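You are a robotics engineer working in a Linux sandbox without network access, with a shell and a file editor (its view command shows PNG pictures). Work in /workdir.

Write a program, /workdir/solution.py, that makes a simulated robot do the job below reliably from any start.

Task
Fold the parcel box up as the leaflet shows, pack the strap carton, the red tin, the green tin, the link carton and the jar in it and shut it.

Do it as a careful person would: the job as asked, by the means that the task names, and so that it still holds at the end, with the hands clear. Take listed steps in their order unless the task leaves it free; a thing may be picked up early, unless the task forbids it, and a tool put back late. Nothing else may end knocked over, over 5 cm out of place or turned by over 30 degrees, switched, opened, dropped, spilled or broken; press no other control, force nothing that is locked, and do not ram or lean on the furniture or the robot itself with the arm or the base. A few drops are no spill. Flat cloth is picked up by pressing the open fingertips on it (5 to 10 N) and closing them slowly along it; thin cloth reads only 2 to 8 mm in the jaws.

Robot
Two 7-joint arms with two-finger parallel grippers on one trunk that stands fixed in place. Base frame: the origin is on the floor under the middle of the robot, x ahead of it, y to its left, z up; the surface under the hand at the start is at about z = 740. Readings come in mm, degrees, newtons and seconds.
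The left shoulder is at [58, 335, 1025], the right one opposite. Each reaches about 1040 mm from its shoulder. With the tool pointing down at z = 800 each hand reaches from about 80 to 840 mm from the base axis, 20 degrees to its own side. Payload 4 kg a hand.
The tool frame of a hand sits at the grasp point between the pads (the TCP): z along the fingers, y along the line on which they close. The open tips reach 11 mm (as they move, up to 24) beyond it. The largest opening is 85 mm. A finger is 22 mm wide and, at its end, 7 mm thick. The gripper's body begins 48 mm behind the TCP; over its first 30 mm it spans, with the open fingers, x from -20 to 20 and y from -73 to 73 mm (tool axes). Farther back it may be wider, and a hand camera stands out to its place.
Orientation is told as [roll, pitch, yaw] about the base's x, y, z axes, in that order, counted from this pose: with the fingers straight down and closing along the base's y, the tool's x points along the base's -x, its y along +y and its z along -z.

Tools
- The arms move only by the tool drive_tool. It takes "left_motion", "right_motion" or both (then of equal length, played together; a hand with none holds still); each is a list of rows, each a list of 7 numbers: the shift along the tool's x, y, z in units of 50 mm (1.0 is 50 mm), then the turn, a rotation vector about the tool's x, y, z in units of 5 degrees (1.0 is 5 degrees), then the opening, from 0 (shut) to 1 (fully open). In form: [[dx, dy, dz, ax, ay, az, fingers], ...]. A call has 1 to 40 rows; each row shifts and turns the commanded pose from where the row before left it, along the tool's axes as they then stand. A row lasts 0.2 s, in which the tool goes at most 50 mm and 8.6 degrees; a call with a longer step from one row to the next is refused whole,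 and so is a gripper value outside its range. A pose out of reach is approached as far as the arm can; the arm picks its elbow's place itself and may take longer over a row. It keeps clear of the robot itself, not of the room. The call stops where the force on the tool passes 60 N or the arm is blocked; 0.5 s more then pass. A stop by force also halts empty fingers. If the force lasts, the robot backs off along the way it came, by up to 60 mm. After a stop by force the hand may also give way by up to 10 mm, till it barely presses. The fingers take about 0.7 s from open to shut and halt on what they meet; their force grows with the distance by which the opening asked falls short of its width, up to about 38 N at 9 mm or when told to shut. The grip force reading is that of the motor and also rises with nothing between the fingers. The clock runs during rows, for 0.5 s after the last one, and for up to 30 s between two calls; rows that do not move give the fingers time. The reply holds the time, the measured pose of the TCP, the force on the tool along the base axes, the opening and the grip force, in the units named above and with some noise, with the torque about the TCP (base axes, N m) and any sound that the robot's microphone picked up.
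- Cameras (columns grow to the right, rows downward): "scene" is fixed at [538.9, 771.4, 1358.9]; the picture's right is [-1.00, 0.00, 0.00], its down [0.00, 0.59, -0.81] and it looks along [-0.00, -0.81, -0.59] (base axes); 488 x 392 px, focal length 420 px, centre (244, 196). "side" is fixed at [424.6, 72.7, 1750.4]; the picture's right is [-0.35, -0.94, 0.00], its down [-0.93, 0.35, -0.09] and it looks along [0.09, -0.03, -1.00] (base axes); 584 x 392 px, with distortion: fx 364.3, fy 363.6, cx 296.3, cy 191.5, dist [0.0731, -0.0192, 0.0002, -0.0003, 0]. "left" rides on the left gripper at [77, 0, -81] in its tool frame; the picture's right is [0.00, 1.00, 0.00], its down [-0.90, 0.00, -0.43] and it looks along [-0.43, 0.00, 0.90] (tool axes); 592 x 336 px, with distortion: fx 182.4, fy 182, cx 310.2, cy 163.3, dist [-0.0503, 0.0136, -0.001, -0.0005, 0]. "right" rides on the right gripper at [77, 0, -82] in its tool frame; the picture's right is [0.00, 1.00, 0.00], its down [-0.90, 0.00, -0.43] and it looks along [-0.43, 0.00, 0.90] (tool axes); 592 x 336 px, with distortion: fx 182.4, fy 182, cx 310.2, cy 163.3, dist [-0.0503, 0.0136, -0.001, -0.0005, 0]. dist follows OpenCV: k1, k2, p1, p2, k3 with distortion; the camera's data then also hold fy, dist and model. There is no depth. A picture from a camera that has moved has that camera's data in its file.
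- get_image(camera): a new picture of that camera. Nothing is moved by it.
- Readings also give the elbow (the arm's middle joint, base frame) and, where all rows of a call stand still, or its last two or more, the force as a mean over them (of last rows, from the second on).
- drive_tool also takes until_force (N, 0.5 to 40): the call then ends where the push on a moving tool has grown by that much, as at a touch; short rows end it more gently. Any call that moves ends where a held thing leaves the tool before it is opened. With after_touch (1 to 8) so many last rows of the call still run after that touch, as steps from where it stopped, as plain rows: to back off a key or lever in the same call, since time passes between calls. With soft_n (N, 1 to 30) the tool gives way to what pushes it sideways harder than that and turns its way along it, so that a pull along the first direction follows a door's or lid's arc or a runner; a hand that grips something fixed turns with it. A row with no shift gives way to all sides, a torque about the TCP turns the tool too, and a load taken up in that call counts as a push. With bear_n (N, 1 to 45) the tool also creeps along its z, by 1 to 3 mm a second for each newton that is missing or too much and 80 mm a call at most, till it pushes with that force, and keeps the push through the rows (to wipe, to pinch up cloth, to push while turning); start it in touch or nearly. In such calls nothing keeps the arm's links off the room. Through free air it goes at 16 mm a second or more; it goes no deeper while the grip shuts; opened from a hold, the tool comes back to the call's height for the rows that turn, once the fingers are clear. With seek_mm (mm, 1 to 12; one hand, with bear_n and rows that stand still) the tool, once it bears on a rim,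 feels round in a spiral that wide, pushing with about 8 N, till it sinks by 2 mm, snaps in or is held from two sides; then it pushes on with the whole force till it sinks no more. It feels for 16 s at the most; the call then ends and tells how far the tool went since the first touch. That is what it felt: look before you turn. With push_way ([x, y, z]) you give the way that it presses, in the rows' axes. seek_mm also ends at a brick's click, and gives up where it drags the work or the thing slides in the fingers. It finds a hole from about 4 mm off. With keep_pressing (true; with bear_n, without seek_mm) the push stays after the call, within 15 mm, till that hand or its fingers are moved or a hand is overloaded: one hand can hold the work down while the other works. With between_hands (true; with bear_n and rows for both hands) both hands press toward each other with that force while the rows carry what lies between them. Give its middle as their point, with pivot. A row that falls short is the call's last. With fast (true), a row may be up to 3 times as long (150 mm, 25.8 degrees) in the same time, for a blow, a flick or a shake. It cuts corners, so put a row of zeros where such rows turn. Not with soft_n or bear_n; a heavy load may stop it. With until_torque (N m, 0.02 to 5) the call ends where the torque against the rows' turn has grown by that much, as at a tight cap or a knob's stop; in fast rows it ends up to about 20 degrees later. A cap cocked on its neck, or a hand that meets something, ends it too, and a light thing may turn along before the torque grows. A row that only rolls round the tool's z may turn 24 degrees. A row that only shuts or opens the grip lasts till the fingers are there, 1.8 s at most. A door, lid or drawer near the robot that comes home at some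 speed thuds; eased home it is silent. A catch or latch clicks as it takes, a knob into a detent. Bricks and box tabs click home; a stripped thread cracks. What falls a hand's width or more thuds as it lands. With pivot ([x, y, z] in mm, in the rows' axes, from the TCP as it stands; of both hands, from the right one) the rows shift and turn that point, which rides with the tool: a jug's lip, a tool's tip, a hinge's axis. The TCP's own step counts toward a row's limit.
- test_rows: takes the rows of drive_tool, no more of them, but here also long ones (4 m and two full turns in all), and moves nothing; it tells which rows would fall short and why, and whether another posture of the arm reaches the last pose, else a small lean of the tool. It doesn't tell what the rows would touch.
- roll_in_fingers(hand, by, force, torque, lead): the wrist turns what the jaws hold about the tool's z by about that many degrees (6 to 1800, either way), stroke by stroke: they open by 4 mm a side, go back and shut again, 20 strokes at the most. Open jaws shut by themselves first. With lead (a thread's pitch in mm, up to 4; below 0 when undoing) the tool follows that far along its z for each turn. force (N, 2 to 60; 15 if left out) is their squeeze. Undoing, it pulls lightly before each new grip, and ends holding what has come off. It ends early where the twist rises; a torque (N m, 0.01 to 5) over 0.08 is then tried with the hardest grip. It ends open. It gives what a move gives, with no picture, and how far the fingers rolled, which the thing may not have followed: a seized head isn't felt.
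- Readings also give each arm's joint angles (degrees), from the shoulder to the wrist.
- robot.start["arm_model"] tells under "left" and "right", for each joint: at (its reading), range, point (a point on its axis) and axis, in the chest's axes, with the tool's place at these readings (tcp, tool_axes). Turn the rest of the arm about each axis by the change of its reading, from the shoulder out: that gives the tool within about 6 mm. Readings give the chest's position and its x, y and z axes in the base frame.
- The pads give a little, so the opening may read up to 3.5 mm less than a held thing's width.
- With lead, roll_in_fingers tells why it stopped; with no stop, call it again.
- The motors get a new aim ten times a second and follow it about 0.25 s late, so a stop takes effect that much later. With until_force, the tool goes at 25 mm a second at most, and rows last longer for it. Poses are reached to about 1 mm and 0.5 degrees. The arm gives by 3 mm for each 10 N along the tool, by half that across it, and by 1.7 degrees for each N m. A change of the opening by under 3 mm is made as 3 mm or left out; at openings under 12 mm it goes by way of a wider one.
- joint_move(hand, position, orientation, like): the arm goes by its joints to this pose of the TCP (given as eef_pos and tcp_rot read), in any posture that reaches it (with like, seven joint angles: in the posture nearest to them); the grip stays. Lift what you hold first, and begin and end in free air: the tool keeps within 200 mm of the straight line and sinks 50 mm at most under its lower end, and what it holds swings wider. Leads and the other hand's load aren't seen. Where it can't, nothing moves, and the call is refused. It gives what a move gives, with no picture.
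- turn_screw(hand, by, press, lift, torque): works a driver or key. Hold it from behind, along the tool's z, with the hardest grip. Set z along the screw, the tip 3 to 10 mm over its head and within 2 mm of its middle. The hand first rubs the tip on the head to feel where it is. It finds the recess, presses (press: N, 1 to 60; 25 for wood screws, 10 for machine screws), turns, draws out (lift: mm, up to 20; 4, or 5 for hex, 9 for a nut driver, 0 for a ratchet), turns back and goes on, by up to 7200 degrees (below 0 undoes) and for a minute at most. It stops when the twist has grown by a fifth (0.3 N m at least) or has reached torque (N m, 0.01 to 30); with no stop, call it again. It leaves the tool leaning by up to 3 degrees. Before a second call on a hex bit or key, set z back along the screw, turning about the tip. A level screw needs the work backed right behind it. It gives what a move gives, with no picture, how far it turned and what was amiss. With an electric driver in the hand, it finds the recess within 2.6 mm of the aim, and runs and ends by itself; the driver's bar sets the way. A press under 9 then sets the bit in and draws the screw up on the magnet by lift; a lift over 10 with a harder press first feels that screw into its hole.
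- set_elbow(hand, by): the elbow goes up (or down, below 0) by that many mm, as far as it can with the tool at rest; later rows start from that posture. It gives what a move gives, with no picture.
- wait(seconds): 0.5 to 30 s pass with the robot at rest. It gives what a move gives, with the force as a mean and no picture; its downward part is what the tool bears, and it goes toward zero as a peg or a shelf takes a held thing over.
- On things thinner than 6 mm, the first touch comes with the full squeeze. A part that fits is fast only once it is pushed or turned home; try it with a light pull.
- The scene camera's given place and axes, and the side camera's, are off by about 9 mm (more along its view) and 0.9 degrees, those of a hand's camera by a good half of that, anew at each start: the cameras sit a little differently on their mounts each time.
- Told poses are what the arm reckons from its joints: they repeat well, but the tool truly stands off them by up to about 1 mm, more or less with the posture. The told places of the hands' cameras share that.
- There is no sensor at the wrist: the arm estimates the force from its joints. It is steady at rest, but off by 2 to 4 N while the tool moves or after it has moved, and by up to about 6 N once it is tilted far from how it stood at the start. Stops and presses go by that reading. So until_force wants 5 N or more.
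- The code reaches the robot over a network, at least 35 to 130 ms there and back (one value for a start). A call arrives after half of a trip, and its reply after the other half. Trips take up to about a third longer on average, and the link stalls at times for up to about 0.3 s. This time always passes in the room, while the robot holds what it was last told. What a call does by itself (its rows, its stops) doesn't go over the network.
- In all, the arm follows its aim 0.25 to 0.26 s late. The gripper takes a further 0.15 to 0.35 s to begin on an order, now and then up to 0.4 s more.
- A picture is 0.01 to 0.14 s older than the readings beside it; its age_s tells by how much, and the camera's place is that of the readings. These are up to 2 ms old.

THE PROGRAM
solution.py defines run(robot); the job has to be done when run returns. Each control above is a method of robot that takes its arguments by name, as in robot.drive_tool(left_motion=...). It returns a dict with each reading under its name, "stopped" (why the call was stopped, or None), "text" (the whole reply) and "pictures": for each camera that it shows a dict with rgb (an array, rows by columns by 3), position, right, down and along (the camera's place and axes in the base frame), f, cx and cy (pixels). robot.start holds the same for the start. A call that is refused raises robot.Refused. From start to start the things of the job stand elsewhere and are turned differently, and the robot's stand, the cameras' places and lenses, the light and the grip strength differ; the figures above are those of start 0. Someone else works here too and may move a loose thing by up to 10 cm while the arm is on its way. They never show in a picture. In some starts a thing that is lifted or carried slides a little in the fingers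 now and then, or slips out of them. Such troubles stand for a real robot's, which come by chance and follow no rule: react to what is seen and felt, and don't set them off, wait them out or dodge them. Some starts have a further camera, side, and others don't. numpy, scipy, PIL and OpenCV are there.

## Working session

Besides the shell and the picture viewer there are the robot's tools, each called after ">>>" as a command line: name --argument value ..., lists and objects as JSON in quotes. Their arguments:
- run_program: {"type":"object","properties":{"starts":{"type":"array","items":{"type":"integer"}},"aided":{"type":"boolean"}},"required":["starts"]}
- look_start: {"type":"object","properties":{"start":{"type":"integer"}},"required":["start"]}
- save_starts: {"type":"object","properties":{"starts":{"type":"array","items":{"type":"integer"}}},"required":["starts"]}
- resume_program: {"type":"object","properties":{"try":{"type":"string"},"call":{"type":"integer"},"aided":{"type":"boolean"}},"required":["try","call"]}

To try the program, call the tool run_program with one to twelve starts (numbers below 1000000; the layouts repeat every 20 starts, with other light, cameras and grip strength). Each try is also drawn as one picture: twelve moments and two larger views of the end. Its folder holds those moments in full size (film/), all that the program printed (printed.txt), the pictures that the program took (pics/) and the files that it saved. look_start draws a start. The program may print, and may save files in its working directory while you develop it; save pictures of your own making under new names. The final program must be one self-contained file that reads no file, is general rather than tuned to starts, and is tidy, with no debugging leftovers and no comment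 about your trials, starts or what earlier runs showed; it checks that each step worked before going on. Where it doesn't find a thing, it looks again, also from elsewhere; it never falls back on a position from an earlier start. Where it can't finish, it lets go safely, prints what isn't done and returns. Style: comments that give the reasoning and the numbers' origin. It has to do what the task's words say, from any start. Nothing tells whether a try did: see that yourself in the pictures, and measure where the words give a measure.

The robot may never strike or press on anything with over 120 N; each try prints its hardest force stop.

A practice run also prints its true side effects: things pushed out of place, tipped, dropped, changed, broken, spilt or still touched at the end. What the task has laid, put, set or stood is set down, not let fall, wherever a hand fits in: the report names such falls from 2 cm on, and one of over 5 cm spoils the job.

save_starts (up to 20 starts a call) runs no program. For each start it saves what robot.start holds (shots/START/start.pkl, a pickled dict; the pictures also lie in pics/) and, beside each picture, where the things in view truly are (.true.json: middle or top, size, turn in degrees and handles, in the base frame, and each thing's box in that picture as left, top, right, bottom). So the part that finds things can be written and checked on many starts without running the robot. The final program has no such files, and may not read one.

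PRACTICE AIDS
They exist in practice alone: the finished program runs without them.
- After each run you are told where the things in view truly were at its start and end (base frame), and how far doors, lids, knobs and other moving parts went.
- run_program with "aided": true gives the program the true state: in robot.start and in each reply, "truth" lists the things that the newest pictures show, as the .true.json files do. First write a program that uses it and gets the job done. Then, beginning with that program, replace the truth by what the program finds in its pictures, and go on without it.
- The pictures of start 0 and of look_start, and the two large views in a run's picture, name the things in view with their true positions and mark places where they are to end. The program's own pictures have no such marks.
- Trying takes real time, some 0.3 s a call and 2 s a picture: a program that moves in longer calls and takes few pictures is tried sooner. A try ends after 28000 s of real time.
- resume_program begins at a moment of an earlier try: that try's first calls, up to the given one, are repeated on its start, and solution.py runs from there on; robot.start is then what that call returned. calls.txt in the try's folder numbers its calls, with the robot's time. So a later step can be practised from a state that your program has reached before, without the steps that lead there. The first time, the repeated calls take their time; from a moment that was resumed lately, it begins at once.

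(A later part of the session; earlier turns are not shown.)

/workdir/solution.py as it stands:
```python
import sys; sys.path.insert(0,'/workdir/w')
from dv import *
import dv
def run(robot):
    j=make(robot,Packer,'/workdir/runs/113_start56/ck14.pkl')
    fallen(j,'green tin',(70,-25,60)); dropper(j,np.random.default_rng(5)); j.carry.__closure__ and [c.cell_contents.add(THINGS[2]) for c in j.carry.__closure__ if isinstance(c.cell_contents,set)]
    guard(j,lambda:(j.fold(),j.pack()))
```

```bash
cd /workdir/w; cat p/a_model.py p/b_vision.py
```

```text
"""Fold the parcel box, pack the five things and shut the lid.

One hand holds the light card down while the other bends a panel with its shut fingertips.
The hand cameras are calibrated on the flat blank; after that a model of the card, fitted to
its outline against the table, tells where the box is and how far each crease stands.
Units: mm, degrees, newtons.
"""
import re
from itertools import product

import cv2
import numpy as np
from scipy.ndimage import map_coordinates
from scipy.spatial.transform import Rotation

X, Y, Z = np.eye(3)
HANDS = ("left", "right")
OTHER = {"left": "right", "right": "left"}
SIGN = {"left": 1, "right": -1}          # the sign of y on a hand's own side


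class Hitch(Exception):
    """A step did not go as it should."""


def sind(a):
    return np.sin(np.radians(a))


def cosd(a):
    return np.cos(np.radians(a))


def wrap(a):
    return (a + 180.0) % 360.0 - 180.0


def heading(v):
    return float(np.degrees(np.arctan2(v[1], v[0])))


def level(a):
    """The horizontal unit vector of a heading."""
    return np.array([cosd(a), sind(a), 0.0])


def turned(axis, a):
    return Rotation.from_rotvec(np.radians(a) * np.asarray(axis, float)).as_matrix()


# ---------------------------------------------------------------------------------------------
# The card. Box frame: origin under the middle of the base, x along the long side, y toward the
# lid. The figures are the blank's cutting pattern, as measured in hand camera pictures.
# ---------------------------------------------------------------------------------------------
CARD = 3.0                               # thickness; the creases lie at half of it
WALL = 43.0                              # from crease to edge or crease, for all four walls
SIDE_X, EAR_Y, BASE_Y = 106.5, 65.7, 69.0
WING_X, FLAP_Y, TUCK = 102.0, 240.0, 35.0    # TUCK: the depth of the wings and the flap
LID = FLAP_Y - BASE_Y - WALL
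FRONT_EDGE = -159.7


def _pattern():
    """name: (parent, a point of its crease, the way from the crease to its edge, outline)."""
    def whole(half):
        return half + [(-x, y) for x, y in half[::-1]]
    cut = {
        "base": (None, (0, 0), (0, 1), whole([(SIDE_X, -BASE_Y), (SIDE_X, BASE_Y)])),
        "front": ("base", (0, -BASE_Y), (0, -1), whole([(108, -112), (108, -BASE_Y)])),
        "top": ("front", (0, -112), (0, -1), whole([(104, -119), (104, -112)])),
        "inner": ("top", (0, -119), (0, -1), whole([(100.7, FRONT_EDGE), (103.7, -119)])),
        "back": ("base", (0, BASE_Y), (0, 1), whole([(SIDE_X, BASE_Y), (SIDE_X, 112)])),
        "lid": ("back", (0, 112), (0, 1), whole([(WING_X, 112), (WING_X, FLAP_Y)])),
        "flap": ("lid", (0, FLAP_Y), (0, 1), whole([(96.5, FLAP_Y), (85.5, 275.3)])),
    }
    for s in (-1, 1):
        for name, parent, crease, way, outline in (
            ("side", "base", (SIDE_X, 0), (1, 0), [(SIDE_X, -66), (149.5, -66), (149.5, 66), (SIDE_X, 66)]),
            ("front ear", ("side", s), (0, -EAR_Y), (0, -1),
             [(110, -66), (147.7, -66), (147.7, -100.5), (138, -120.8), (110, -120.8)]),
            ("back ear", ("side", s), (0, EAR_Y), (0, 1),
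             [(110, 66), (147.7, 66), (147.7, 97), (137.5, 116.5), (110, 116.5)]),
            ("wing", "lid", (WING_X, 0), (1, 0),
             [(WING_X, 119), (108, 120.2), (113.8, 123.4), (123.3, 132.8), (130.5, 143.5), (137, 158),
              (137, 221), (WING_X, 235)]),
            ("tab", "inner", (0, 0), (0, -1), [(41, FRONT_EDGE), (76, FRONT_EDGE), (76, -162.7), (41, -162.7)]),
        ):
            cut[name, s] = (parent, (s * crease[0], crease[1]), (s * way[0], way[1]),
                            [(s * x, y) for x, y in outline])
    return cut


PATTERN = _pattern()


def _rim():
    """Points every 5 mm along all outlines: their panel, place and the edge's direction."""
    panel, place, along = [], [], []
    for i, (_, _, _, outline) in enumerate(PATTERN.values()):
        for a, b in zip(np.array(outline, float), np.roll(outline, -1, 0)):
            length = np.linalg.norm(b - a)
            for t in np.arange(3.5, length - 3, 5.0):
                panel.append(i)
                place.append([*(a + (b - a) * t / length), 0])
                along.append([*(b - a) / length, 0])
    return np.array(panel), np.array(place), np.array(along)


RIM_PANEL, RIM_PLACE, RIM_ALONG = _rim()


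class Box:
    """Where the card lies, and the angle of each crease (0 is flat, 90 is square)."""

    def __init__(self, origin, yaw, angles=()):
        self.origin, self.yaw, self.angles = np.array(origin, float), float(yaw), dict(angles)

    def but(self, angles=(), shift=(0, 0), turn=0.0):
        return Box(self.origin + [*shift[:2], 0], self.yaw + turn, {**self.angles, **dict(angles)})

    def world(self, point):
        return self.origin + np.asarray(point, float) @ turned(Z, self.yaw).T

    def local(self, point):
        return (np.asarray(point, float) - self.origin) @ turned(Z, self.yaw)

    def panels(self):
        """For each panel the turn and shift that take its flat place to its true one."""
        placed = {None: (turned(Z, self.yaw), self.origin)}
        for name, (parent, crease, way, _) in PATTERN.items():
            R, t = placed[parent]
            # The three creases of the rolled front spring back about alike, so one angle serves them.
            if angle := self.angles.get("front" if name in ("top", "inner") else name):
                fold = turned((way[1], -way[0], 0), angle)
                pivot = np.array([*crease, CARD / 2])
                R, t = R @ fold, t + R @ (pivot - fold @ pivot)
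            placed[name] = (R, t)
        return [placed[name] for name in PATTERN]

    def solids(self):
        """The corners of each panel, on both of its faces."""
        return [np.array([(x, y, z) for x, y in outline for z in (0, CARD)]) @ R.T + t
                for (R, t), (_, _, _, outline) in zip(self.panels(), PATTERN.values())]

    def carry(self, panel, flat, shift=1):
        """Points of the flat blank, each on its panel, in the base frame (directions: shift=0)."""
        R, t = (np.array(part) for part in zip(*self.panels()))
        return np.einsum("nij,nj->ni", R[panel], flat) + shift * t[panel]


# ---------------------------------------------------------------------------------------------
# Pictures. Everything is compared on the table's plane: a picture is laid onto it, and a model
# is cast onto it from the camera's place like a shadow.
# ---------------------------------------------------------------------------------------------
class Grid:
    """A square of cells on the table; rows run along x and columns along y."""

    def __init__(self, centre, half, cell):
        self.cell, self.size = cell, int(2 * half / cell) + 1
        self.corner = np.array([centre[0] - half, centre[1] - half])
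        self.z = centre[2]

    def points(self):
        steps = np.arange(self.size) * self.cell
        x, y = np.meshgrid(self.corner[0] + steps, self.corner[1] + steps, indexing="ij")
        return np.stack([x, y, np.full_like(x, self.z)], -1)

    def place(self, row, column):
        return np.array([*(self.corner + self.cell * np.array([row, column])), self.z])

    def read(self, layer, points, outside=0.0):
        index = (np.asarray(points)[..., :2] - self.corner) / self.cell
        return map_coordinates(layer, np.moveaxis(index, -1, 0), order=1, cval=outside, output=float)

    def draw(self, shapes):
        """The union of the convex hulls of sets of points."""
        layer = np.zeros((self.size, self.size), np.uint8)
        for shape in shapes:
            corners = np.round((shape[:, 1::-1] - self.corner[::-1]) * 16 / self.cell).astype(np.int32)
            cv2.fillConvexPoly(layer, cv2.convexHull(corners), 1, shift=4)
        return layer


def cast(points, eye, z):
    """Where the rays from the eye through the points meet the plane at height z."""
    rays = points - eye
    return eye + rays * ((z - eye[2]) / np.minimum(rays[..., 2:], -1.0))


def peak(values, low, high):
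    """The commonest value between two bounds."""
    counts, edges = np.histogram(values, np.arange(low, high, 0.02))
    return edges[np.argmax(np.convolve(counts, [1, 2, 3, 2, 1], "same"))] + 0.01


class View:
    """A picture and its camera. mount: how a hand's camera truly sits, as a shift and a turn."""

    def __init__(self, picture, table, mount=None, edge=None, gap=0.0):
        self.told = np.array(picture["position"], float)
        self.told_axes = np.array([picture[k] for k in ("right", "down", "along")], float).T
        self.focal = np.array([picture["f"], picture.get("fy", picture["f"])], float)
        self.centre = np.array([picture["cx"], picture["cy"]], float)
        self.dist = np.array(picture.get("dist", np.zeros(5)), float)
        self.table, self.edge, self.mount = table, edge, np.zeros(6) if mount is None else mount
        # Colours as log ratios: a colour cast then only shifts them, and shade hardly does.
        red, green, blue = np.moveaxis(np.log(cv2.GaussianBlur(
            np.asarray(picture["rgb"], np.float32), (0, 0), 0.6) + 6), -1, 0)
        self.light = (red + green + blue) / 3
        warmth, tint = red - blue, green - (red + blue) / 2
        lit = self.light > np.log(45)
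        # The table is the bluest large area, and the card is 0.6 to 1.1 warmer than that.
        bluest = np.percentile(warmth[lit], 2)
        cool = peak(warmth[lit], bluest - 0.05, bluest + 0.2)
        on_table = lit & (np.abs(warmth - cool) < 0.08)
        span = peak(warmth[lit] - cool, 0.52, 1.3) if np.mean(warmth[lit] > cool + 0.52) > 0.03 else 0.68
        self.warmth = (warmth - cool) / span        # table 0, white and grey about 0.4, card 1
        self.tint = (tint - np.median(tint[on_table])) / span
        self.light -= np.median(self.light[on_table])
        if mount is not None:
            # Each finger, 114 mm from the lens, fills half a wedge at the bottom of a hand's picture.
            down, across = (np.indices(red.shape).T - self.centre[::-1]).T / self.focal[0]
            beyond = np.abs(across) - gap / 2 / 114
            self.warmth[(down > 0.1 + 0.6 * np.maximum(beyond - 0.1, 0)) & ((beyond > -0.04) | (down > 0.6))] = np.nan

    def camera(self, mount=None):
        mount = self.mount if mount is None else mount
        return self.told + self.told_axes @ mount[:3], self.told_axes @ turned(mount[3:], 1.0)

    @property
    def eye(self):
        return self.camera()[0]

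    def pixels(self, points):
        eye, axes = self.camera()
        ray = (points - eye) @ axes
        x, y = np.moveaxis(ray[..., :2] / np.maximum(ray[..., 2:], 1e-3), -1, 0)
        k1, k2, p1, p2, k3 = self.dist
        r = np.minimum(x * x + y * y, 5.0)          # the lens formula holds only about the picture
        gain = 1 + r * (k1 + r * (k2 + r * k3))
        bent = np.stack([x * gain + 2 * p1 * x * y + p2 * (r + 2 * x * x),
                         y * gain + p1 * (r + 2 * y * y) + 2 * p2 * x * y], -1)
        return np.clip(bent * self.focal + self.centre, -1e4, 1e4)

    def colours(self, points):
        """Warmth, tint and light at points of the room; NaN outside the picture."""
        uv = self.pixels(points).astype(np.float32)
        return [cv2.remap(layer.astype(np.float32), uv[..., 0], uv[..., 1], cv2.INTER_LINEAR,
                          borderValue=np.nan) for layer in (self.warmth, self.tint, self.light)]

    def kinds(self, points):
        """Two masks: where card shows, and where bare table does. Dark things are neither."""
        warmth, tint, light = self.colours(points)
        card = (warmth > 0.68) & (warmth < 2.1) & (np.abs(tint) < 0.3) & (light > -1.1)
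        if self.edge is not None:                    # the floor has nearly the card's colour
            card &= points[..., 0] > self.edge(points[..., 1])
        bare = (warmth < 0.24) & (np.abs(tint) < 0.14) & (light > -0.8) & (light < 0.6)
        return card, bare

    def evidence(self, grid):
        card, bare = self.kinds(grid.points())
        return card.astype(np.float32) - bare

    def shadow(self, solids, grid):
        eye = self.eye
        return grid.draw([cast(solid, eye, grid.z) for solid in solids])


def search(views, box, yaws, half):
    """The best place for the box's outline within a square, over a list of turns."""
    area, best = Grid(box.origin, half + 320, 4.0), (-np.inf, box)
    stamp = Grid(box.origin, 320, 4.0)
    seen = [view.evidence(area) for view in views]
    for turn in yaws:
        solids = box.but(turn=turn).solids()
        score = 0
        for view, evidence in zip(views, seen):
            inside = view.shadow(solids, stamp)
            # Card inside the outline counts, and so does bare table in a band around it.
            band = cv2.dilate(inside, np.ones((9, 9), np.uint8))
            score = score + cv2.matchTemplate(evidence, 2.0 * inside.astype(np.float32) - band, cv2.TM_CCORR)
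        cell = np.unravel_index(np.argmax(score), score.shape)
        if score[cell] > best[0]:
            best = (score[cell], box.but(shift=np.array(cell) * 4.0 - half, turn=turn))
    return best[1]


def scan(views, box, name, angles):
    """The box with that angle of one crease which explains the pictures best.

    Where they tell nothing, the angle that was expected wins: each degree off it costs half a cell.
    """
    grid = Grid(box.world((0, 55, 0)), 330, 1.5)
    seen = [view.evidence(grid) for view in views]
    tries = [box.but({name: float(a)}) for a in angles]
    scores = [sum((evidence * view.shadow(solids, grid)).sum() for view, evidence in zip(views, seen))
              for solids in (option.solids() for option in tries)]
    return tries[int(np.argmax(scores - 0.5 * np.abs(angles - box.angles.get(name, 0))))]


def edge_matches(view, box):
    """Pairs the box's outline with the card's edge in a picture.

    Gives the panels and flat places of the outline's points, the outward normals, the rays (in
    the camera's axes) on which the edge was seen, the size of a pixel there, and how many points
    had a clear view but no edge.
    """
    eye, axes = view.camera()
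    grid = Grid(box.world((0, 55, 0)), 400, 1.0)
    inside = view.shadow(box.solids(), grid)
    low, high = (cast(box.carry(RIM_PANEL, RIM_PLACE + Z * z), eye, grid.z) for z in (0, CARD))
    along = cast(box.carry(RIM_PANEL, RIM_PLACE + RIM_ALONG), eye, grid.z) - low
    normal = np.cross(along, Z) / np.maximum(np.linalg.norm(along, axis=1, keepdims=True), 1e-6)
    normal *= np.where(grid.read(inside, low + 5 * normal) > grid.read(inside, low - 5 * normal), -1, 1)[:, None]
    upper = np.sum((high - low) * normal, 1) > 0
    point = np.where(upper[:, None], high, low)
    keep = np.linalg.norm(along, axis=1) > 0.5
    for offset, wanted in ((-8, 1), (-3, 1), (2, 0), (5, 0), (9, 0)):
        keep &= np.abs(grid.read(inside, point + offset * normal) - wanted) < 0.3
    pixel = 1 / np.maximum(np.linalg.norm(view.pixels(point + normal) - view.pixels(point), axis=1), 1e-3)
    index = np.flatnonzero(keep & (pixel < 4))
    if not len(index):
        return None
    offsets = np.linspace(-10, 10, 41)
    across = point[index, None] + offsets[:, None] * normal[index, None]
    card, bare = view.kinds(across)
    warmth = np.nan_to_num(view.colours(across)[0])
    clear = (card | bare).sum(1) > 41 - 8 * pixel[index] - 3
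    found = clear & card[:, :4].all(1) & bare[:, -4:].all(1)
    missed = int(np.sum(clear & ((card.sum(1) > 32) | (bare.sum(1) > 32)) & ~found))
    step = np.clip(np.argmax(warmth < 0.5, 1), 1, None)
    before, after = (warmth[np.arange(len(index)), k] for k in (step - 1, step))
    offset = offsets[step - 1] + 0.5 * (before - 0.5) / np.maximum(before - after, 1e-6)
    index, offset = index[found], offset[found]
    rays = (point[index] + offset[:, None] * normal[index] - eye) @ axes
    flat = RIM_PLACE[index] + Z * CARD * upper[index, None]
    return RIM_PANEL[index], flat, normal[index], rays, pixel[index], missed


def fit(views, box, slack=(), calibrate=False):
    """Fits the box's outline to the card's edges. Gives the box and the share of edge that agrees.

    slack names the creases that may move, each with how far (a standard deviation). With
    calibrate the views' mounts are fitted too, in place.
    """
    slack = dict(slack)
    mounts = list({id(view.mount): view.mount for view in views}.values()) if calibrate else []
    # The mounts are told to about 5 mm and 0.5 degrees.
    spread = np.array([30, 30, 10, *slack.values(), *[5, 5, 5, 0.5, 0.5, 0.5] * len(mounts)], float)
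    guess = np.concatenate([np.zeros(3 + len(slack)), *mounts])

    def unpack(v):
        angles = {name: box.angles.get(name, 0) + d for name, d in zip(slack, v[3:])}
        return box.but(angles, v[:2], v[2]), dict(zip(map(id, mounts), v[3 + len(slack):].reshape(-1, 6)))

    def errors(v, pairs):
        model, sits = unpack(v)
        parts = []
        for view, (panel, flat, normal, rays, pixel, _) in pairs:
            eye, axes = view.camera(sits.get(id(view.mount)))
            gap = cast(eye + rays @ axes.T, eye, view.table) - cast(model.carry(panel, flat), eye, view.table)
            parts.append(np.sum(gap * normal, 1) / pixel)
        return np.concatenate(parts)

    for width in (3.0, 1.5, 0.8, 0.6):              # pixels; errors beyond it count less and less
        pairs = [(view, match) for view in views if (match := edge_matches(view, unpack(guess)[0]))]
        if sum(len(match[0]) for _, match in pairs) < 30:
            return box, 0.0
        for _ in range(2):
            error = errors(guess, pairs)
            slope = np.stack([(errors(guess + 0.01 * d, pairs) - error) / 0.01 for d in np.eye(len(guess))], 1)
            weighted = slope.T / (1 + (error / width) ** 2)
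            guess = guess - np.linalg.solve(weighted @ slope + np.diag(spread ** -2), weighted @ error + guess / spread ** 2)
        for mount in mounts:
            mount[:] = unpack(guess)[1][id(mount)]
    error = errors(guess, pairs)
    return unpack(guess)[0], np.sum(np.abs(error) < 1.5) / (len(error) + sum(match[5] for _, match in pairs))
```

```bash
cd /workdir/w; cat p/c_rig.py p/d_job.py
```

```text
# ---------------------------------------------------------------------------------------------
# The arms.
# ---------------------------------------------------------------------------------------------
DOWN = np.diag([-1.0, 1.0, -1.0])        # the tool's axes at roll, pitch and yaw 0
STROKE = 85.3                            # the jaws' largest opening
CAMERA_OUT, CAMERA_UP = 77.0, 105.0      # the hand camera, from the shut fingertips
WRIST = 309.5                            # from the TCP back to the wrist, by the arm model
NEAREST, FARTHEST = 262.0, 712.0         # shoulder to wrist; the elbow's ends are at 243 and 735


def tip_length(gap):
    """How far the fingertips lie beyond the TCP: they swing on links, from 24 mm shut to 11 open."""
    return 24.1 - 0.535 * (65.9 - np.sqrt(66.6 ** 2 - (9.6 + gap / 2) ** 2))


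class Pose:
    """A hand by the middle of its fingertips, the heading of its camera, its lean and its gap.

    lean is a horizontal vector: the way in which the tool's top leans, and by how many degrees.
    """

    def __init__(self, tip, camera, lean=(0, 0, 0), gap=0.0):
        self.tip, self.camera, self.gap = np.array(tip, float), float(camera), float(gap)
        self.lean = np.array([lean[0], lean[1], 0.0])
        self.axes = turned(np.cross(Z, self.lean), 1.0) @ turned(Z, camera + 180) @ DOWN
        self.tcp = self.tip - self.axes[:, 2] * tip_length(self.gap)

    @classmethod
    def of(cls, tcp, axes, gap):
        up = -axes[:, 2]
        lean = level(heading(up)) * np.degrees(np.arccos(np.clip(up[2], -1, 1)))
        camera = heading(turned(np.cross(Z, lean), -1.0) @ axes[:, 0])
        return cls(tcp - up * tip_length(gap), camera, lean, gap)

    def but(self, shift=(0, 0, 0), z=None, **changes):
        tip = self.tip + shift
        if z is not None:
            tip[2] = z
        return Pose(**{"tip": tip, "camera": self.camera, "lean": self.lean, "gap": self.gap, **changes})

    def opened(self, gap):
        """The same place of the hand, with another gap."""
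        return Pose.of(self.tcp, self.axes, gap)

    @property
    def wrist(self):
        return self.tcp - self.axes[:, 2] * WRIST


class Rig:
    """Turns way points into rows. It keeps the commanded poses, since rows count from those."""

    def __init__(self, robot):
        self.robot, self.last, self.clicks = robot, robot.start, 0
        chest, axes = np.array(self.last["chest position"]), np.array(self.last["chest axes"])
        self.shoulder = {h: chest + np.array(self.last["arm_model"][h]["point"][1]) @ axes for h in HANDS}
        self.aim = {h: self.pose(h, min(self.gap(h), STROKE)) for h in HANDS}

    def gap(self, hand):
        return max(float(self.last[hand + "_finger_gap"]), 0.0)

    def pose(self, hand, gap=None):
        """The measured pose, with the tips where they are at the given gap (else the one asked)."""
        axes = Rotation.from_euler("xyz", self.last[hand + "_tcp_rot"], degrees=True).as_matrix() @ DOWN
        return Pose.of(np.array(self.last[hand + "_eef_pos"], float), axes, self.aim[hand].gap if gap is None else gap)

    def lag(self, hand):
        """How far the hand stands off its commanded pose: a finer sense of touch than the force."""
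        return self.pose(hand).tip - self.aim[hand].tip

    def force(self, hand):
        return np.array(self.last.get(hand + "_mean force", self.last[hand + "_ft_force"]), float)

    def span(self, hand, pose):
        return float(np.linalg.norm(pose.wrist - self.shoulder[hand]))

    def in_reach(self, hand, pose):
        """The pose, moved level toward the shoulder or away from it if the elbow's range asks for that."""
        outward = level(heading(pose.wrist - self.shoulder[hand]))
        for _ in range(150):
            span = self.span(hand, pose)
            if NEAREST <= span <= FARTHEST:
                break
            pose = pose.but(np.sign(NEAREST - span) * 3 * outward)
        return pose

    def drift(self, hand):
        """How far the elbow is beside the line from shoulder to wrist, and the first joint turned off it.

        Left alone, both grow with the hand's turns, till the elbow meets a wall or the joint its end.
        """
        arm = heading(self.aim[hand].wrist - self.shoulder[hand])
        aside = (np.array(self.last[hand + "_elbow"]) - self.shoulder[hand]) @ level(arm + 90)
        return abs(aside), abs(self.last[hand + "_joint angles"][0] + SIGN[hand] * arm)

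    def set_posture(self, hand):
        """Undoes the drift by a move of the joints. The tool may swing out, so it needs room."""
        pose, (aside, twist) = self.aim[hand], self.drift(hand)
        arm = heading(pose.wrist - self.shoulder[hand])
        if aside > 60 or twist > 45:
            self.last = self.robot.joint_move(
                hand=hand, position=pose.tcp.tolist(),
                orientation=Rotation.from_matrix(pose.axes @ DOWN).as_euler("xyz", degrees=True).tolist(),
                like=[-SIGN[hand] * arm, 15, 0, 105, 0, 60, -SIGN[hand] * wrap(pose.camera - arm)])
            self.aim[hand] = self.pose(hand)

    def wait(self, seconds):
        self.last = self.robot.wait(seconds=seconds)

    def move(self, hand, *way, step=40.0, still=0, laden=False, **options):
        """Takes a hand through way points, in rows of at most step mm and 8 degrees.

        A stop or a pose out of reach raises Hitch, except for a stop that the options ask for.
        """
        rows, ends, now = [], [], self.aim[hand]
        for goal in way:
            turn = Rotation.from_matrix(now.axes.T @ goal.axes).as_rotvec(degrees=True)
            count = int(max(np.linalg.norm(goal.tcp - now.tcp) / step, np.linalg.norm(turn) / 8)) + 1
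            for k in range(count):
                shift = (goal.tcp - now.tcp) @ now.axes @ turned(turn, k / count) / count
                rows.append([*map(float, shift / 50), *map(float, turn / count / 5),
                             float(np.clip(goal.gap / STROKE, 0, 1))])
            ends.append(len(rows))
            now = goal
        rows += [[0.0] * 6 + rows[-1][6:]] * still
        other = OTHER[hand]
        for first in range(0, len(rows), 40):
            part, holding, push = rows[first:first + 40], self.aim[other], np.linalg.norm(self.force(other))
            self.last = self.robot.drive_tool(**{hand + "_motion": part}, **options)
            text = self.last["text"]
            self.clicks += text.count("click")
            stop = self.last["stopped"] or ("out of reach" in text and "a pose is out of reach")
            if not stop:
                continue
            # The robot then counts on from where the hand is. Where it does so for the other too,
            # that one no longer presses.
            row = min(int(found[1]), len(part)) if (found := re.search(r"stopped in row (\d+)", text)) else len(part)
            self.aim[hand] = self.pose(hand, part[row - 1][6] * STROKE)
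            if other + " hand" in stop or push > max(12, 2 * np.linalg.norm(self.last[other + "_ft_force"])):
                self.aim[other] = self.pose(other)
            if "until_force" in options and "as much as was asked" in stop:
                return
            if laden or "left the tool" not in stop:
                raise Hitch(stop)
            # Card that had touched both fingers was taken for a load; both hands just go on.
            if self.aim[other] is not holding:
                self.move(other, holding, step=4, still=1)
            rest = [goal for goal, end in zip(way, ends) if end >= first + row] or way[-1:]
            return self.move(hand, *rest, step=step, still=still, **options)
        self.aim[hand] = now

    def fly(self, hand, goal, height, **options):
        """Takes a hand up to a height, over, and down to a goal.

        The wrist's roll ends where the camera would face the arm's own elbow, so the hand turns
        the way round that doesn't pass there.
        """
        if self.drift(hand)[0] > 80:
            self.last = self.robot.set_elbow(hand=hand, by=300)      # at its highest it is over that line
        start = self.aim[hand]
        roll = -SIGN[hand] * self.last[hand + "_joint angles"][6]
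        arm = [heading(pose.wrist - self.shoulder[hand]) - 8 * SIGN[hand] for pose in (start, goal)]
        first = arm[0] + roll + wrap(start.camera - arm[0] - roll)
        last = arm[1] + wrap(goal.camera - arm[1])
        a, b = (pose.but(z=max(pose.tip[2], height)) for pose in (start, goal))
        count = int(max(abs(last - first) / 60, np.linalg.norm(b.tip - a.tip) / 120)) + 1
        way = [Pose(a.tip + (b.tip - a.tip) * t, first + (last - first) * t, a.lean + (b.lean - a.lean) * t,
                    b.gap if t else a.gap) for t in np.linspace(0, 1, count + 1)]
        self.move(hand, *[self.in_reach(hand, pose) for pose in way], goal, **options)


# ---------------------------------------------------------------------------------------------
# Finding the box.
# ---------------------------------------------------------------------------------------------
TABLE = 740.0                            # as the task tells it; a touch checks it
LOW = 40.0                               # fingertips under this height may meet one of the things
TRIES = 6
SIDES = (-1, 1)


def across(y):
    """A wall shows against the table only from across the box, so there is an outlook on each side."""
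    return [(-70, y, 0), (70, y, 0)]


class Frame:
    """The box's axes as one hand sees them: x is mirrored, if need be, to point to that hand's side."""

    def __init__(self, box, side):
        self.box, self.side = box, side
        self.hand = "left" if side * sind(box.yaw) > 0 else "right"
        self.other = OTHER[self.hand]
        self.ahead = 90 if sind(box.yaw) < 0 else 270      # the heading that leads away from the robot

    @classmethod
    def of(cls, box, hand):
        return cls(box, 1 if SIGN[hand] * sind(box.yaw) > 0 else -1)

    def way(self, angle):
        """The heading in the base frame of a heading in this one."""
        return self.box.yaw + (angle if self.side > 0 else 180 - angle)

    def point(self, x, y, z=0.0):
        return self.box.world((self.side * x, y, z))

    def local(self, point):
        return self.box.local(point) * [self.side, 1, 1]

    def pose(self, x, y, z, camera, *leans, gap=0.0):
        """leans: pairs of degrees and the heading toward which the tool's top leans."""
        lean = sum((tilt * level(self.way(toward)) for tilt, toward in leans), np.zeros(3))
        return Pose(self.point(x, y, z), self.way(camera), lean, gap)


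class Room:
    """The table's near edge, and how far each place on the table is from anything but the box."""

    def __init__(self, views, box):
        self.grid = Grid((560, 0, box.origin[2]), 560, 4.0)
        points = self.grid.points()
        bare, own = np.zeros((2, self.grid.size, self.grid.size), bool)
        for view in views:
            card, table = view.kinds(points)
            bare |= table
            own |= cv2.dilate(view.shadow(box.solids(), self.grid) & card, np.ones((3, 3), np.uint8)) > 0
        own |= self.grid.draw(box.solids()) > 0
        # The near edge: the line that meets the first bare cells of most columns, and has none before it.
        solid = cv2.morphologyEx(bare.astype(np.uint8), cv2.MORPH_OPEN, np.ones((5, 5), np.uint8))
        columns = np.flatnonzero(solid.any(0))
        x, y = points[solid.argmax(0)[columns], columns, :2].T
        lines = np.array([(slope, ahead) for slope in np.linspace(-0.2, 0.2, 41) for ahead in range(100, 500, 2)])
        beyond = x - lines[:, :1] * y - lines[:, 1:]
        self.edge = np.poly1d(lines[np.argmax(np.sum(np.maximum(1 - np.abs(beyond) / 8, 0) - (beyond < -8), 1))])
        taken = ~bare & ~own & (self.inside(points) > 8)
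        # Specks under 12 mm are noise. What is over 75 mm across may be tall: a leaflet, or a wall.
        self.to_any, self.to_tall = (self.grid.cell * cv2.distanceTransform(1 - cv2.morphologyEx(
            taken.astype(np.uint8), cv2.MORPH_OPEN, np.ones((cells, cells), np.uint8)), cv2.DIST_L2, 5)
            for cells in (3, 19))

    def inside(self, points):
        """How far points lie beyond the near edge."""
        return points[..., 0] - self.edge(points[..., 1])

    def clearance(self, points, tall=False):
        return self.grid.read(self.to_tall if tall else self.to_any, np.atleast_2d(points))


class Eyes:
    """Moves the hands through free air, takes pictures with them and keeps track of the box."""

    def __init__(self, rig):
        self.rig, self.table = rig, TABLE
        self.mounts = {h: np.zeros(6) for h in HANDS}
        self.box = self.room = None
        self.doubts = {}                             # creases under work, with the range they may be in
        self.outlooks = across(20)                   # from where those creases show: x, y and camera heading
        self.ceiling = 110.0                         # fingertips at this height clear the whole box

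    def nearer_hand(self, y=0.0):
        """The hand on whose side of the robot a point of the box's middle line lies."""
        return "left" if self.box.world((0, y, 0))[1] > 0 else "right"

    def travel(self, hand, goal, height=None):
        """Through free air to a pose. The arm's error there is taken out for the moves that follow."""
        self.rig.fly(hand, goal.but(z=max(goal.tip[2], self.table + LOW)), self.table + (height or self.ceiling), still=1)
        if goal.tip[2] < self.table + LOW:
            self.descend(hand, goal)
        error = np.linalg.norm(self.rig.lag(hand))
        if error > 3 and np.linalg.norm(self.rig.force(hand)) > 10:
            raise Hitch("something is in the hand's way")
        if error > 1.2:
            self.rig.aim[hand] = self.rig.pose(hand)
            self.rig.move(hand, goal)

    def descend(self, hand, goal, force=15):
        """Down to where a loose thing may have been put meanwhile, and so by touch."""
        self.rig.move(hand, goal, step=8, still=1, until_force=force)
        if self.rig.last["stopped"]:
            raise Hitch("a finger came down on something")

    def lift(self, hand):
        """Lets go of any card and takes the hand off the work along its fingers, so that it drags nothing."""
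        if self.rig.aim[hand].tip[2] < self.table + self.ceiling - 1:
            here = self.rig.pose(hand)
            if self.rig.gap(hand) > here.gap + 1.5:
                here = here.but(gap=min(self.rig.gap(hand) + 22, STROKE))
                self.rig.move(hand, here, still=4)
            self.rig.move(hand, here.but(-15 * here.axes[:, 2]), step=8)

    def withdraw(self, hand):
        """Parks a hand at its own side, out of the other's way and view."""
        goal = Pose((380, 440 * SIGN[hand], self.table + 220), 0)
        if np.linalg.norm(self.rig.aim[hand].tip - goal.tip) > 20:
            self.lift(hand)
            self.rig.fly(hand, goal, self.table + self.ceiling)
            self.rig.set_posture(hand)

    def picture(self, hand):
        picture = self.rig.robot.get_image(camera=hand)["pictures"][hand]
        return View(picture, self.table, self.mounts[hand], self.room and self.room.edge, self.rig.gap(hand))

    def look(self, hand, spot, camera=0.0, height=320.0):
        """A picture from about above a spot, or from as near to that as the arm gets."""
        # The camera looks 25 degrees toward the fingers, so it stands back a little.
        pose = Pose(np.array([*spot[:2], self.table + height - CAMERA_UP])
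                    + level(camera) * (0.22 * height - CAMERA_OUT), camera)
        self.rig.fly(hand, self.rig.in_reach(hand, pose), self.table + self.ceiling, still=3)
        return self.picture(hand)                    # the still rows: a picture may be 0.14 s old

    def survey(self):
        """Finds the flat blank, feels for the table and calibrates both hand cameras."""
        views = [View(picture, TABLE) for picture in self.rig.last["pictures"].values()]
        for hand in HANDS:
            self.rig.set_posture(hand)
        for attempt in range(TRIES):
            self.box = search(views, Box((520, 0, self.table), 0), np.arange(0, 360, 5), 300)
            near = self.nearer_hand()
            self.withdraw(OTHER[near])
            if not attempt:
                self.feel_table(near)
            views = []
            for hand in (near, OTHER[near]):
                self.mounts[hand][:] = 0
                self.withdraw(OTHER[hand])
                # Views from all round and from two heights tell the mount from the blank's place.
                for camera, height in ((0, 330), (-100, 250), (-170, 330), (80, 280)):
                    views.append(self.look(hand, self.box.world((0, 55, 0)), camera * SIGN[hand], height))
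            self.box, share = fit(views, search(views, self.box, np.arange(-6, 7, 2), 40), calibrate=True)
            if share > 0.9:
                self.room = Room(views, self.box)
                return
            views = views[-4:]
        raise Hitch("the blank was not found")

    def map_room(self):
        """Looks to both sides of the box for what stands there now."""
        views = []
        for hand in HANDS:
            self.withdraw(OTHER[hand])
            views += [self.look(hand, self.box.world((0, 50, 0)) + Y * SIGN[hand] * out, camera * SIGN[hand], 380)
                      for out, camera in ((150, -90), (40, 0))]
        self.room = Room(views, self.box)

    def feel_table(self, hand):
        above = Pose(self.box.world((0, 0, 30)), 0)
        self.travel(hand, above)
        self.rig.move(hand, above.but(-Z * 55), step=5, until_force=12)
        felt = self.rig.pose(hand).tip[2] - CARD
        self.rig.move(hand, above, step=10, still=3)
        self.rig.aim[hand] = self.rig.pose(hand)     # the stop left the commanded pose a little off
        if abs(felt - TABLE) > 2.5:                  # the arm's own error is over 1 mm
            self.table = self.box.origin[2] = felt

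    def read(self, views):
        """Fits the box to pictures: where it was, else near there, else wherever it may have been pushed."""
        best = (self.box, 0.0)
        for reach, turns in ((0, ()), (20, range(-6, 7, 3)), (140, range(-40, 41, 5))):
            box = search(views, self.box, turns, reach)
            for _ in range(2):
                for name, (low, high) in self.doubts.items():
                    box = scan(views, box, name, np.arange(low, high + 1, 3))
                slack = {name: 4.0 if name in self.doubts else 1.5 for name, angle in box.angles.items() if angle}
                box, share = fit(views, box, slack)
            best = max(best, (box, share), key=lambda found: found[1])
            if best[1] > 0.93:
                break
        return best

    def locate(self):
        """Brings the box's place and angles up to date, looking again from elsewhere if need be."""
        hand = self.nearer_hand()
        self.lift(hand)
        self.withdraw(OTHER[hand])
        views = []
        for turn, higher in ((0, 190), (-60, 230), (50, 260)):
            views += [self.look(hand, Frame.of(self.box, hand).point(x, y), (camera + turn) * SIGN[hand],
                                self.ceiling + higher)
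                      for x, y, camera in self.outlooks]
            box, share = self.read(views)
            if share > 0.8:
                break
        if share < 0.55:
            raise Hitch("the box was not found")
        self.box = box
```

```bash
cd /workdir/w; cat cs.py dv.py mk build.py lq; ls /workdir /workdir/tries | head -150 | tr '\n' ' '
```

```text
import pickle,glob,sys,time
from sol import *
np.set_printoptions(precision=1,suppress=True,linewidth=200)
BY={t.name:t for t in THINGS}
def cases(pat='*'):
    for f in sorted(glob.glob(f'/workdir/runs/{pat}/cases.pkl')):
        P=pickle.load(open(f.replace('cases','pics'),'rb'))
        for c in pickle.load(open(f,'rb')):
            mk=lambda i:View(P[i],740.,P[i]['mount'],None,P[i]['aim'][P[i]['cam']].gap)
            c['views']=[mk(i) for i in c['close']]; c['top']=mk(c['inbox']); c['rgb']=[np.asarray(P[i]['rgb']) for i in c['close']]; c['run']=f.split('/')[3]
            yield c
if __name__=='__main__':
    rows=[]
    for c in cases():
        ims=[]
        for v,rgb in list(zip(c['views'],c['rgb']))[::2]:
            g=Grid(np.array([*c['truth']['centre']]),60,0.6); p=g.points(); card,bare=v.kinds(p); w,t,l=v.colours(p); uv=v.pixels(p).astype(np.float32)
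            k=np.full((g.size,g.size,3),255,np.uint8); k[l<-.5]=60; k[t>.22]=(0,200,0); k[(t>.22)&(w>.9)]=(255,255,0); k[t<-.22]=(255,0,0); k[card]=(200,140,50); k[bare]=(60,90,230); k[np.isnan(w)]=0
            ims+=[cv2.remap(rgb,uv[...,0],uv[...,1],cv2.INTER_LINEAR),k]
        rows.append(np.hstack(ims+[ims[0]*0]*(6-len(ims))))
    cv2.imwrite('a.png',np.vstack(rows)[...,::-1])
"dev wrapper: records pictures and truth, checkpoints, logs"
import sys,pickle,os,traceback,numpy as np
sys.path.insert(0,'/workdir/w')
import sol, dev
from sol import *
np.set_printoptions(precision=1,suppress=True,linewidth=200)
class Spy:
    def __init__(s,robot): s.r=robot; s.start=robot.start; s.Refused=robot.Refused; s.n=0; s.pics=[]; s.J=[]; s.T={}; s.note(robot.start); s.job=None
    def note(s,r):
        s.fresh={t['name']:t for t in r.get('truth',[])}; s.T.update(s.fresh)
    def __getattr__(s,k):
        f=getattr(s.r,k)
        def g(**kw):
            s.n+=1; r=f(**kw)
            if k=='get_image':
                s.note(r); j=s.job
                s.pics.append(dict(r['pictures'][kw['camera']],cam=kw['camera'],truth=r.get('truth'),n=s.n,mount=j and j.mounts.get(kw['camera'],np.zeros(6)).copy(),box=j and j.box and j.box.but(),aim=j and dict(j.rig.aim)))
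            else:
                s.J.append((s.n,k,{h:(r[h+'_joint angles'],r[h+'_elbow'],r[h+'_eef_pos'],r[h+'_tcp_rot']) for h in HANDS}))
                x=[l for l in r['text'].split('\n') if not l.startswith(('time_s','left_','right_','chest','left joints','right joints','stops so far','hardest press'))]
                if x: log('   TXT',s.n,' / '.join(x)[:230])
            return r
        return g
    def dump(s): pickle.dump(s.pics,open('pics.pkl','wb')); pickle.dump(s.J,open('J.pkl','wb'))
LOG=[]; HIDE=['back ear']
def log(*a): LOG.append(' '.join(str(x) for x in a)); open('log.txt','w').write('\n'.join(LOG)+'\n')
def short(n): return (n if isinstance(n,str) else ''.join(w[0] for w in n[0].split()).upper()+'-+'[n[1]>0])
def tname(n):
    if isinstance(n,str): return 'parcel box '+{'front':'front wall','top':'wall top','inner':'inner wall','back':'back wall','lid':'lid','flap':'lid flap'}[n]
    return 'parcel box '+('right ' if n[1]>0 else 'left ')+{'wing':'lid wing'}.get(n[0],n[0])
def state(j,spy,only=None):
    b=j.box; t=spy.fresh.get('parcel box'); s=f'box {b.origin[:2]} {b.yaw:.1f}'
    if t: s+=f" err {b.local(t['centre'])[:2]} {wrap(t['yaw']-b.yaw):.1f}"
    for n,a in b.angles.items():
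        tr=spy.fresh.get(tname(n))
        if (only and n in only) or (tr and abs(tr['now']-a)>4): s+=f" {short(n)}={a:.0f}({tr['now']:.0f})" if tr else f" {short(n)}={a:.0f}"
    return s
def make(robot,cls,ck=None):
    spy=Spy(robot); j=cls(Rig(spy)); spy.job=j; j.spy=spy; j.skip=0
    if ck:
        d=pickle.load(open(ck,'rb')); j.__dict__.update(d['job']); j.rig.aim=d['aim']; spy.n=d['n']; j.skip=d['k']
    j.k=0
    read,attempt=j.read,j.attempt
    def read2(views,*a,**k):
        doubts=j.doubts; b,s=read(views,*a,**k); old=j.box; j.box=b; log(f'  pic{len(spy.pics)-1} n{spy.n} share {s:.2f}',state(j,spy,doubts)); j.box=old; return b,s
    def attempt2(what,step,*a,**kw):
        j.k+=1
        if j.k<=j.skip: return
        pickle.dump(dict(job={k:v for k,v in j.__dict__.items() if k not in('rig','spy','skip','k') and not callable(v) and k!='views'},aim=j.rig.aim,n=spy.n,k=j.k-1),open(f'ck{j.k}.pkl','wb'))
        log(f'STEP {j.k} call {spy.n} t={j.rig.last["time_s"]:.0f}',what,[x for x in a if isinstance(x,int)])
        def step2(*b):
            if b[-1]: log(' RETRY',b[-1])
            try: return step(*b)
            except Hitch as e: log(' HITCH',e,[l.strip() for l in traceback.format_exc().split('\n') if 'sol.py' in l][-4:-1]); raise
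        return attempt(what,step2,*a,**kw)
    j.read,j.attempt=read2,attempt2
    if hasattr(j,'packed'): j.packed={[t for t in THINGS if t.name==k.name][0]:v for k,v in j.packed.items()}; j.packed={k:(j.box.local(k.solid(*k.upright(*v))) if isinstance(v,tuple) else v) for k,v in j.packed.items()}; j.handled={}
    def tr(th,foot,yaw):
        t=spy.T.get(th.name); return f"{foot[:2]} {yaw:.0f}"+(f" err {(foot-t['centre'])[:2]} {0 if th.round else wrap(2*(yaw-t['yaw']))/2:.0f} tilt {t['tilt']} z {t['foot_top_z'][0]-740:.0f}" if t else '')
    if hasattr(j,'find'):
        find,plan,inb=j.find,j.plan,j.in_box
        def find2(th,n): r=find(th,n); log('  find',tr(th,*r)); return r
        def plan2(th,f,y): r=plan(th,f,y); log('  plan',f[:2],r); return r
        def inb2(th,v):
            r=inb(th,v); t=spy.fresh.get(th.name); log(f'  inbox pic{len(spy.pics)-1}',bool(r),t and f"off {j.box.local(t['centre'])[:2]-j.place} {round(wrap(2*(t['yaw']-j.box.yaw-th.turn))/2)*(not th.round)} tilt {t['tilt']}"); return r
        j.find,j.plan,j.in_box=find2,plan2,inb2
        tra,se,br=Thing.trace,j.seize,j.bring
        def tra2(th,views,spot,box,others):
            r=tra(th,views,spot,box,others); t=spy.T.get(th.name)
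            log(f'  trace pic{len(spy.pics)-len(views)}+{len(views)} spot {box.local(spot)[:2]} true {box.local(t["centre"])} tilt {t["tilt"]}',r and f"err {r[0]-t['centre']} tilt {np.degrees(np.arccos(abs(r[1][2,2]))):.0f}")
            spy.cases.append(dict(name=th.name,truth=t,close=list(range(len(spy.pics)-len(views),len(spy.pics))),inbox=len(spy.pics)-1,spot=spot,others=others,box=box.but(),packed={})); pickle.dump(spy.cases,open('cases.pkl','wb'))
            return r
        def se2(h,th,g,w): log(f'  seize {h} {j.box.local(g.tip)} cam {g.camera:.0f} lean {g.lean[:2]} w {w:.0f} room {headroom(g,j.obstacles()):.0f}'); return se(h,th,g,w)
        def br2(th,h,put,hang): log('  bring',np.array(put),f'gap {j.rig.gap(h):.0f} room {headroom(j.berth(th,*put[:3],put[3]+10),j.obstacles()):.0f}'); return br(th,h,put,hang)
        j.seize,j.bring=se2,br2; spy.cases=[]
        if not hasattr(Thing,'spied'): Thing.trace=tra2
        me=Thing.measure
        def me2(th,v,f,y): r=me(th,v,f,y); log(f'  measure pic{len(spy.pics)-1}',tr(th,*r)); return r
        if not hasattr(Thing,'spied'): Thing.measure=me2; Thing.spied=1
    return j
def guard(j,f):
    try: f()
    except Hitch as e: log('FAILED',e); print('FAILED',e)
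    finally: j.spy.dump()
    try:
        for h in HANDS: j.withdraw(h)
    except Hitch as e: log('HITCH at end',e)
    log('END',j.rig.last['time_s'])
def peek(j,tag,frame=None,cams=('scene',),hands=HANDS):
    "true angles, box place and forces now"
    T={}
    for c in cams:
        r=j.spy.get_image(camera=c); T.update({t['name']:t for t in r.get('truth',[])})
    b=frame.box if frame else j.box; t=T.get('parcel box'); s=f'  {tag} n{j.spy.n}'
    for h in hands:
        p=j.rig.pose(h).tip; F=j.rig.force(h)@turned(Z,b.yaw); L=b.local(p)
        if frame: L=L*[frame.side,1,1]; F=F*[frame.side,1,1]
        if L[2]<140: s+=f' {h[0]}{L} F{F}'+(f' g{j.rig.gap(h):.1f}' if j.rig.gap(h)>2 else '')
    if t: s+=f" | {b.local(t['centre'])} {wrap(t['yaw']-b.yaw):.1f} t{t['tilt']}"
    for n in PATTERN:
        if n!='base' and n[0]!='tab':
            tr=T.get(tname(n))
            if tr and abs(tr['now'])>1 and n[0] not in HIDE: s+=f" {short(n)}={tr['now']:.0f}"
    log(s)
def trace(j,frame,want=lambda p:p[2]<70,split=3,cams=('scene',),limit=None):
    mv=j.rig.move; n0=j.spy.n
    def move(h,*w,**k):
        if not want(frame.local(w[-1].tip)): return mv(h,*w,**k)
        parts=[[p] for p in w] if len(w)<=split else [w]
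        for p in parts:
            mv(h,*p,**k); peek(j,frame.local(p[-1].tip),frame,cams)
        if limit and j.spy.n>n0+limit: raise SystemExit
    j.rig.move=move
def upto(j,f):
    def stop(*a): raise SystemExit
    j.locate=stop
    try: f()
    except SystemExit: pass
    except Hitch as e: log('HITCH',e)
def tucktrace(j,cams=('scene',)):
    tf=j.tuck_flap
    def t2(frame):
        mv=j.rig.move; dv_hide=HIDE[:]; HIDE[:]=['back ear','front ear','side','wing']
        trace(j,frame,want=lambda p:abs(p[0])<20 and p[2]<140,split=10,cams=cams)
        try: tf(frame)
        finally: j.rig.move=mv
    j.tuck_flap=t2
def forces(j,lo,hi):
    spy=j.spy; r=spy.r
    class W:
        def __getattr__(s,k):
            f=getattr(r,k)
            if not callable(f) or k=='Refused': return f
            def g(**kw):
                x=f(**kw)
                if lo<=spy.n<=hi and k!='get_image': log('   F',spy.n,[q for q in kw],*[(h[0],np.round(x[h+'_ft_force']),x.get(h+'_mean force'),round(x[h+'_eef_pos'][2],1),x[h+'_finger_gap'],x[h+'_finger_force']) for h in HANDS],x['stopped'])
                return x
            return g
    spy.r=W()
def offset_tuck(j,dy):
    tf=j.tuck_flap; done=[]
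    def t2(frame):
        if not done: j.box=j.box.but(shift=-dy*level(j.box.yaw+90)); frame=Frame(j.box,frame.side); done.append(1)
        tf(frame)
    j.tuck_flap=t2
def flaptrace(j):
    cr=j.crease; HIDE[:]=['back ear','front ear','side','wing','f','t','i']
    def c2(hand,name,*a):
        frame=Frame.of(j.box,hand); mv=j.rig.move
        trace(j,frame,want=lambda p:p[2]<45,split=13)
        try: cr(hand,name,*a)
        finally: j.rig.move=mv; j.spy.dump(); raise SystemExit
    j.crease=c2
def dropper(j,rng,share=1.0,kinds=None):
    "the first carry of each thing lets go near a wall or over a packed thing"
    real,br=j.carry,j.bring; done=set(); now=[None]
    def bring(th,*a): now[0]=th; return br(th,*a)
    def carry(hand,goal,hang):
        thing=now[0]
        if thing in done or rng.random()>share: done.add(thing); return real(hand,goal,hang)
        done.add(thing)
        height=j.table+CARRY+hang; here=j.rig.aim[hand]; wide=thing.width+8
        fr=Frame.of(j.box,hand); kind=rng.choice(kinds or (['side','side','side','front','on'] if j.packed else ['side','side','side','front']))
        d=rng.uniform(-.4,.4)*(thing.width if thing.round else (thing.length+thing.width)/2)
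        if kind=='side': p=fr.point(106+d,rng.uniform(-40,10)); way=level(fr.way(180+rng.uniform(-25,25)))
        elif kind=='front': p=fr.point(rng.uniform(-60,70),-66-d); way=level(fr.way(110+rng.uniform(-25,25)))
        else: f=j.box.world(list(j.packed.values())[rng.integers(len(j.packed))].mean(0)); p=f+rng.uniform(-25,25,3); way=level(fr.way(180))
        cam=goal.camera+(0 if thing.round else rng.uniform(-25,25))
        at=Pose([p[0],p[1],height],cam,goal.lean,here.gap)
        real(hand,at.but(-42*way),hang)
        j.rig.move(hand,at.but(-18*way),at.but(6*way,gap=wide),at.but(30*way,gap=wide),step=25)
        log('  DROP',thing.name,kind,round(d))
        raise Hitch('dropped')
    j.carry,j.bring=carry,bring
def packonly(j):
    j.attempt0=j.attempt
    j.attempt=lambda what,*a,**k: None if what.startswith('shutting') else j.attempt0(what,*a,**k)
def fallen(j,name,where):
    "resume just after a drop: hands as they stand, the thing last handled at a box-local place"
    j.rig.aim={h:j.rig.pose(h,j.rig.gap(h)) for h in HANDS}
    j.handled[[t for t in THINGS if t.name==name][0]]=j.box.world(where)
#!/bin/bash
# mk [run ckN [extra python line]] : writes the dev stub
ck=None; pre="j.survey(),"
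if [ -n "$1" ]; then ck="'$(ls -d /workdir/runs/$1*)/ck$2.pkl'"; pre=""; grep "^STEP $2 " $(ls -d /workdir/runs/$1*)/log.txt; fi
python3 /workdir/w/build.py
cat > /workdir/solution.py <<F
import sys; sys.path.insert(0,'/workdir/w')
from dv import *
import dv
def run(robot):
    j=make(robot,Packer,$ck)
    $3
    guard(j,lambda:(${pre}j.fold(),j.pack()))
F
import glob,sys
src=''.join(open(f).read() for f in sorted(glob.glob('/workdir/w/p/*.py')))
open('/workdir/w/sol.py','w').write(src)
if len(sys.argv)>1: open('/workdir/solution.py','w').write(src)
#!/bin/bash
# short logs of run N: only trouble, with the step it belongs to
for d in $(ls -d /workdir/runs/$1*); do echo "== $d"; python3 - $d <<'F'
import sys,re
step=None;last=''
for l in open(sys.argv[1]+'/log.txt').read().split('\n'):
    if l.startswith('STEP'): step=l; continue
    if 'held thing left the tool' in l and step and 'packing' not in step: continue
    if 'hardest press' in l and 'leant' not in l and 'stopped' not in l: continue
    if 'as far as the arm can: row 1' in l and 'stopped' not in l or 'changed by as much as was asked' in l or 'heard: click' in l: continue
    bad=any(k in l for k in('HITCH','RETRY','FAILED','TXT','END'))
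    m=re.search(r'share ([\d.]+) box .* err \[\s*(\S+)\s+(\S+)\s*\] (\S+)',l)
    if m and 'packing' not in (step or '') and (float(m[1])<0.85 or max(abs(float(m[2])),abs(float(m[3])))>3 or abs(float(m[4]))>1.5): bad=True
    m=re.search(r'inbox \S+ (\w+) off \[\s*(\S+)\s+(\S+)\s*\]',l)
    if m and (m[1]!='True' or max(abs(float(m[2])),abs(float(m[3])))>4): bad=True
    if bad:
        if step and 'END' not in l: print(step); step=None
        if 'RETRY' in l and last: print(last[:150])
        print(re.sub(r'File "/workdir/w/sol.py", ','',l)[:260]); last=''
    elif l.strip(): last=l
F
done
/workdir: pics runs shots solution.py start0 w ls: cannot access '/workdir/tries': No such file or directory
```

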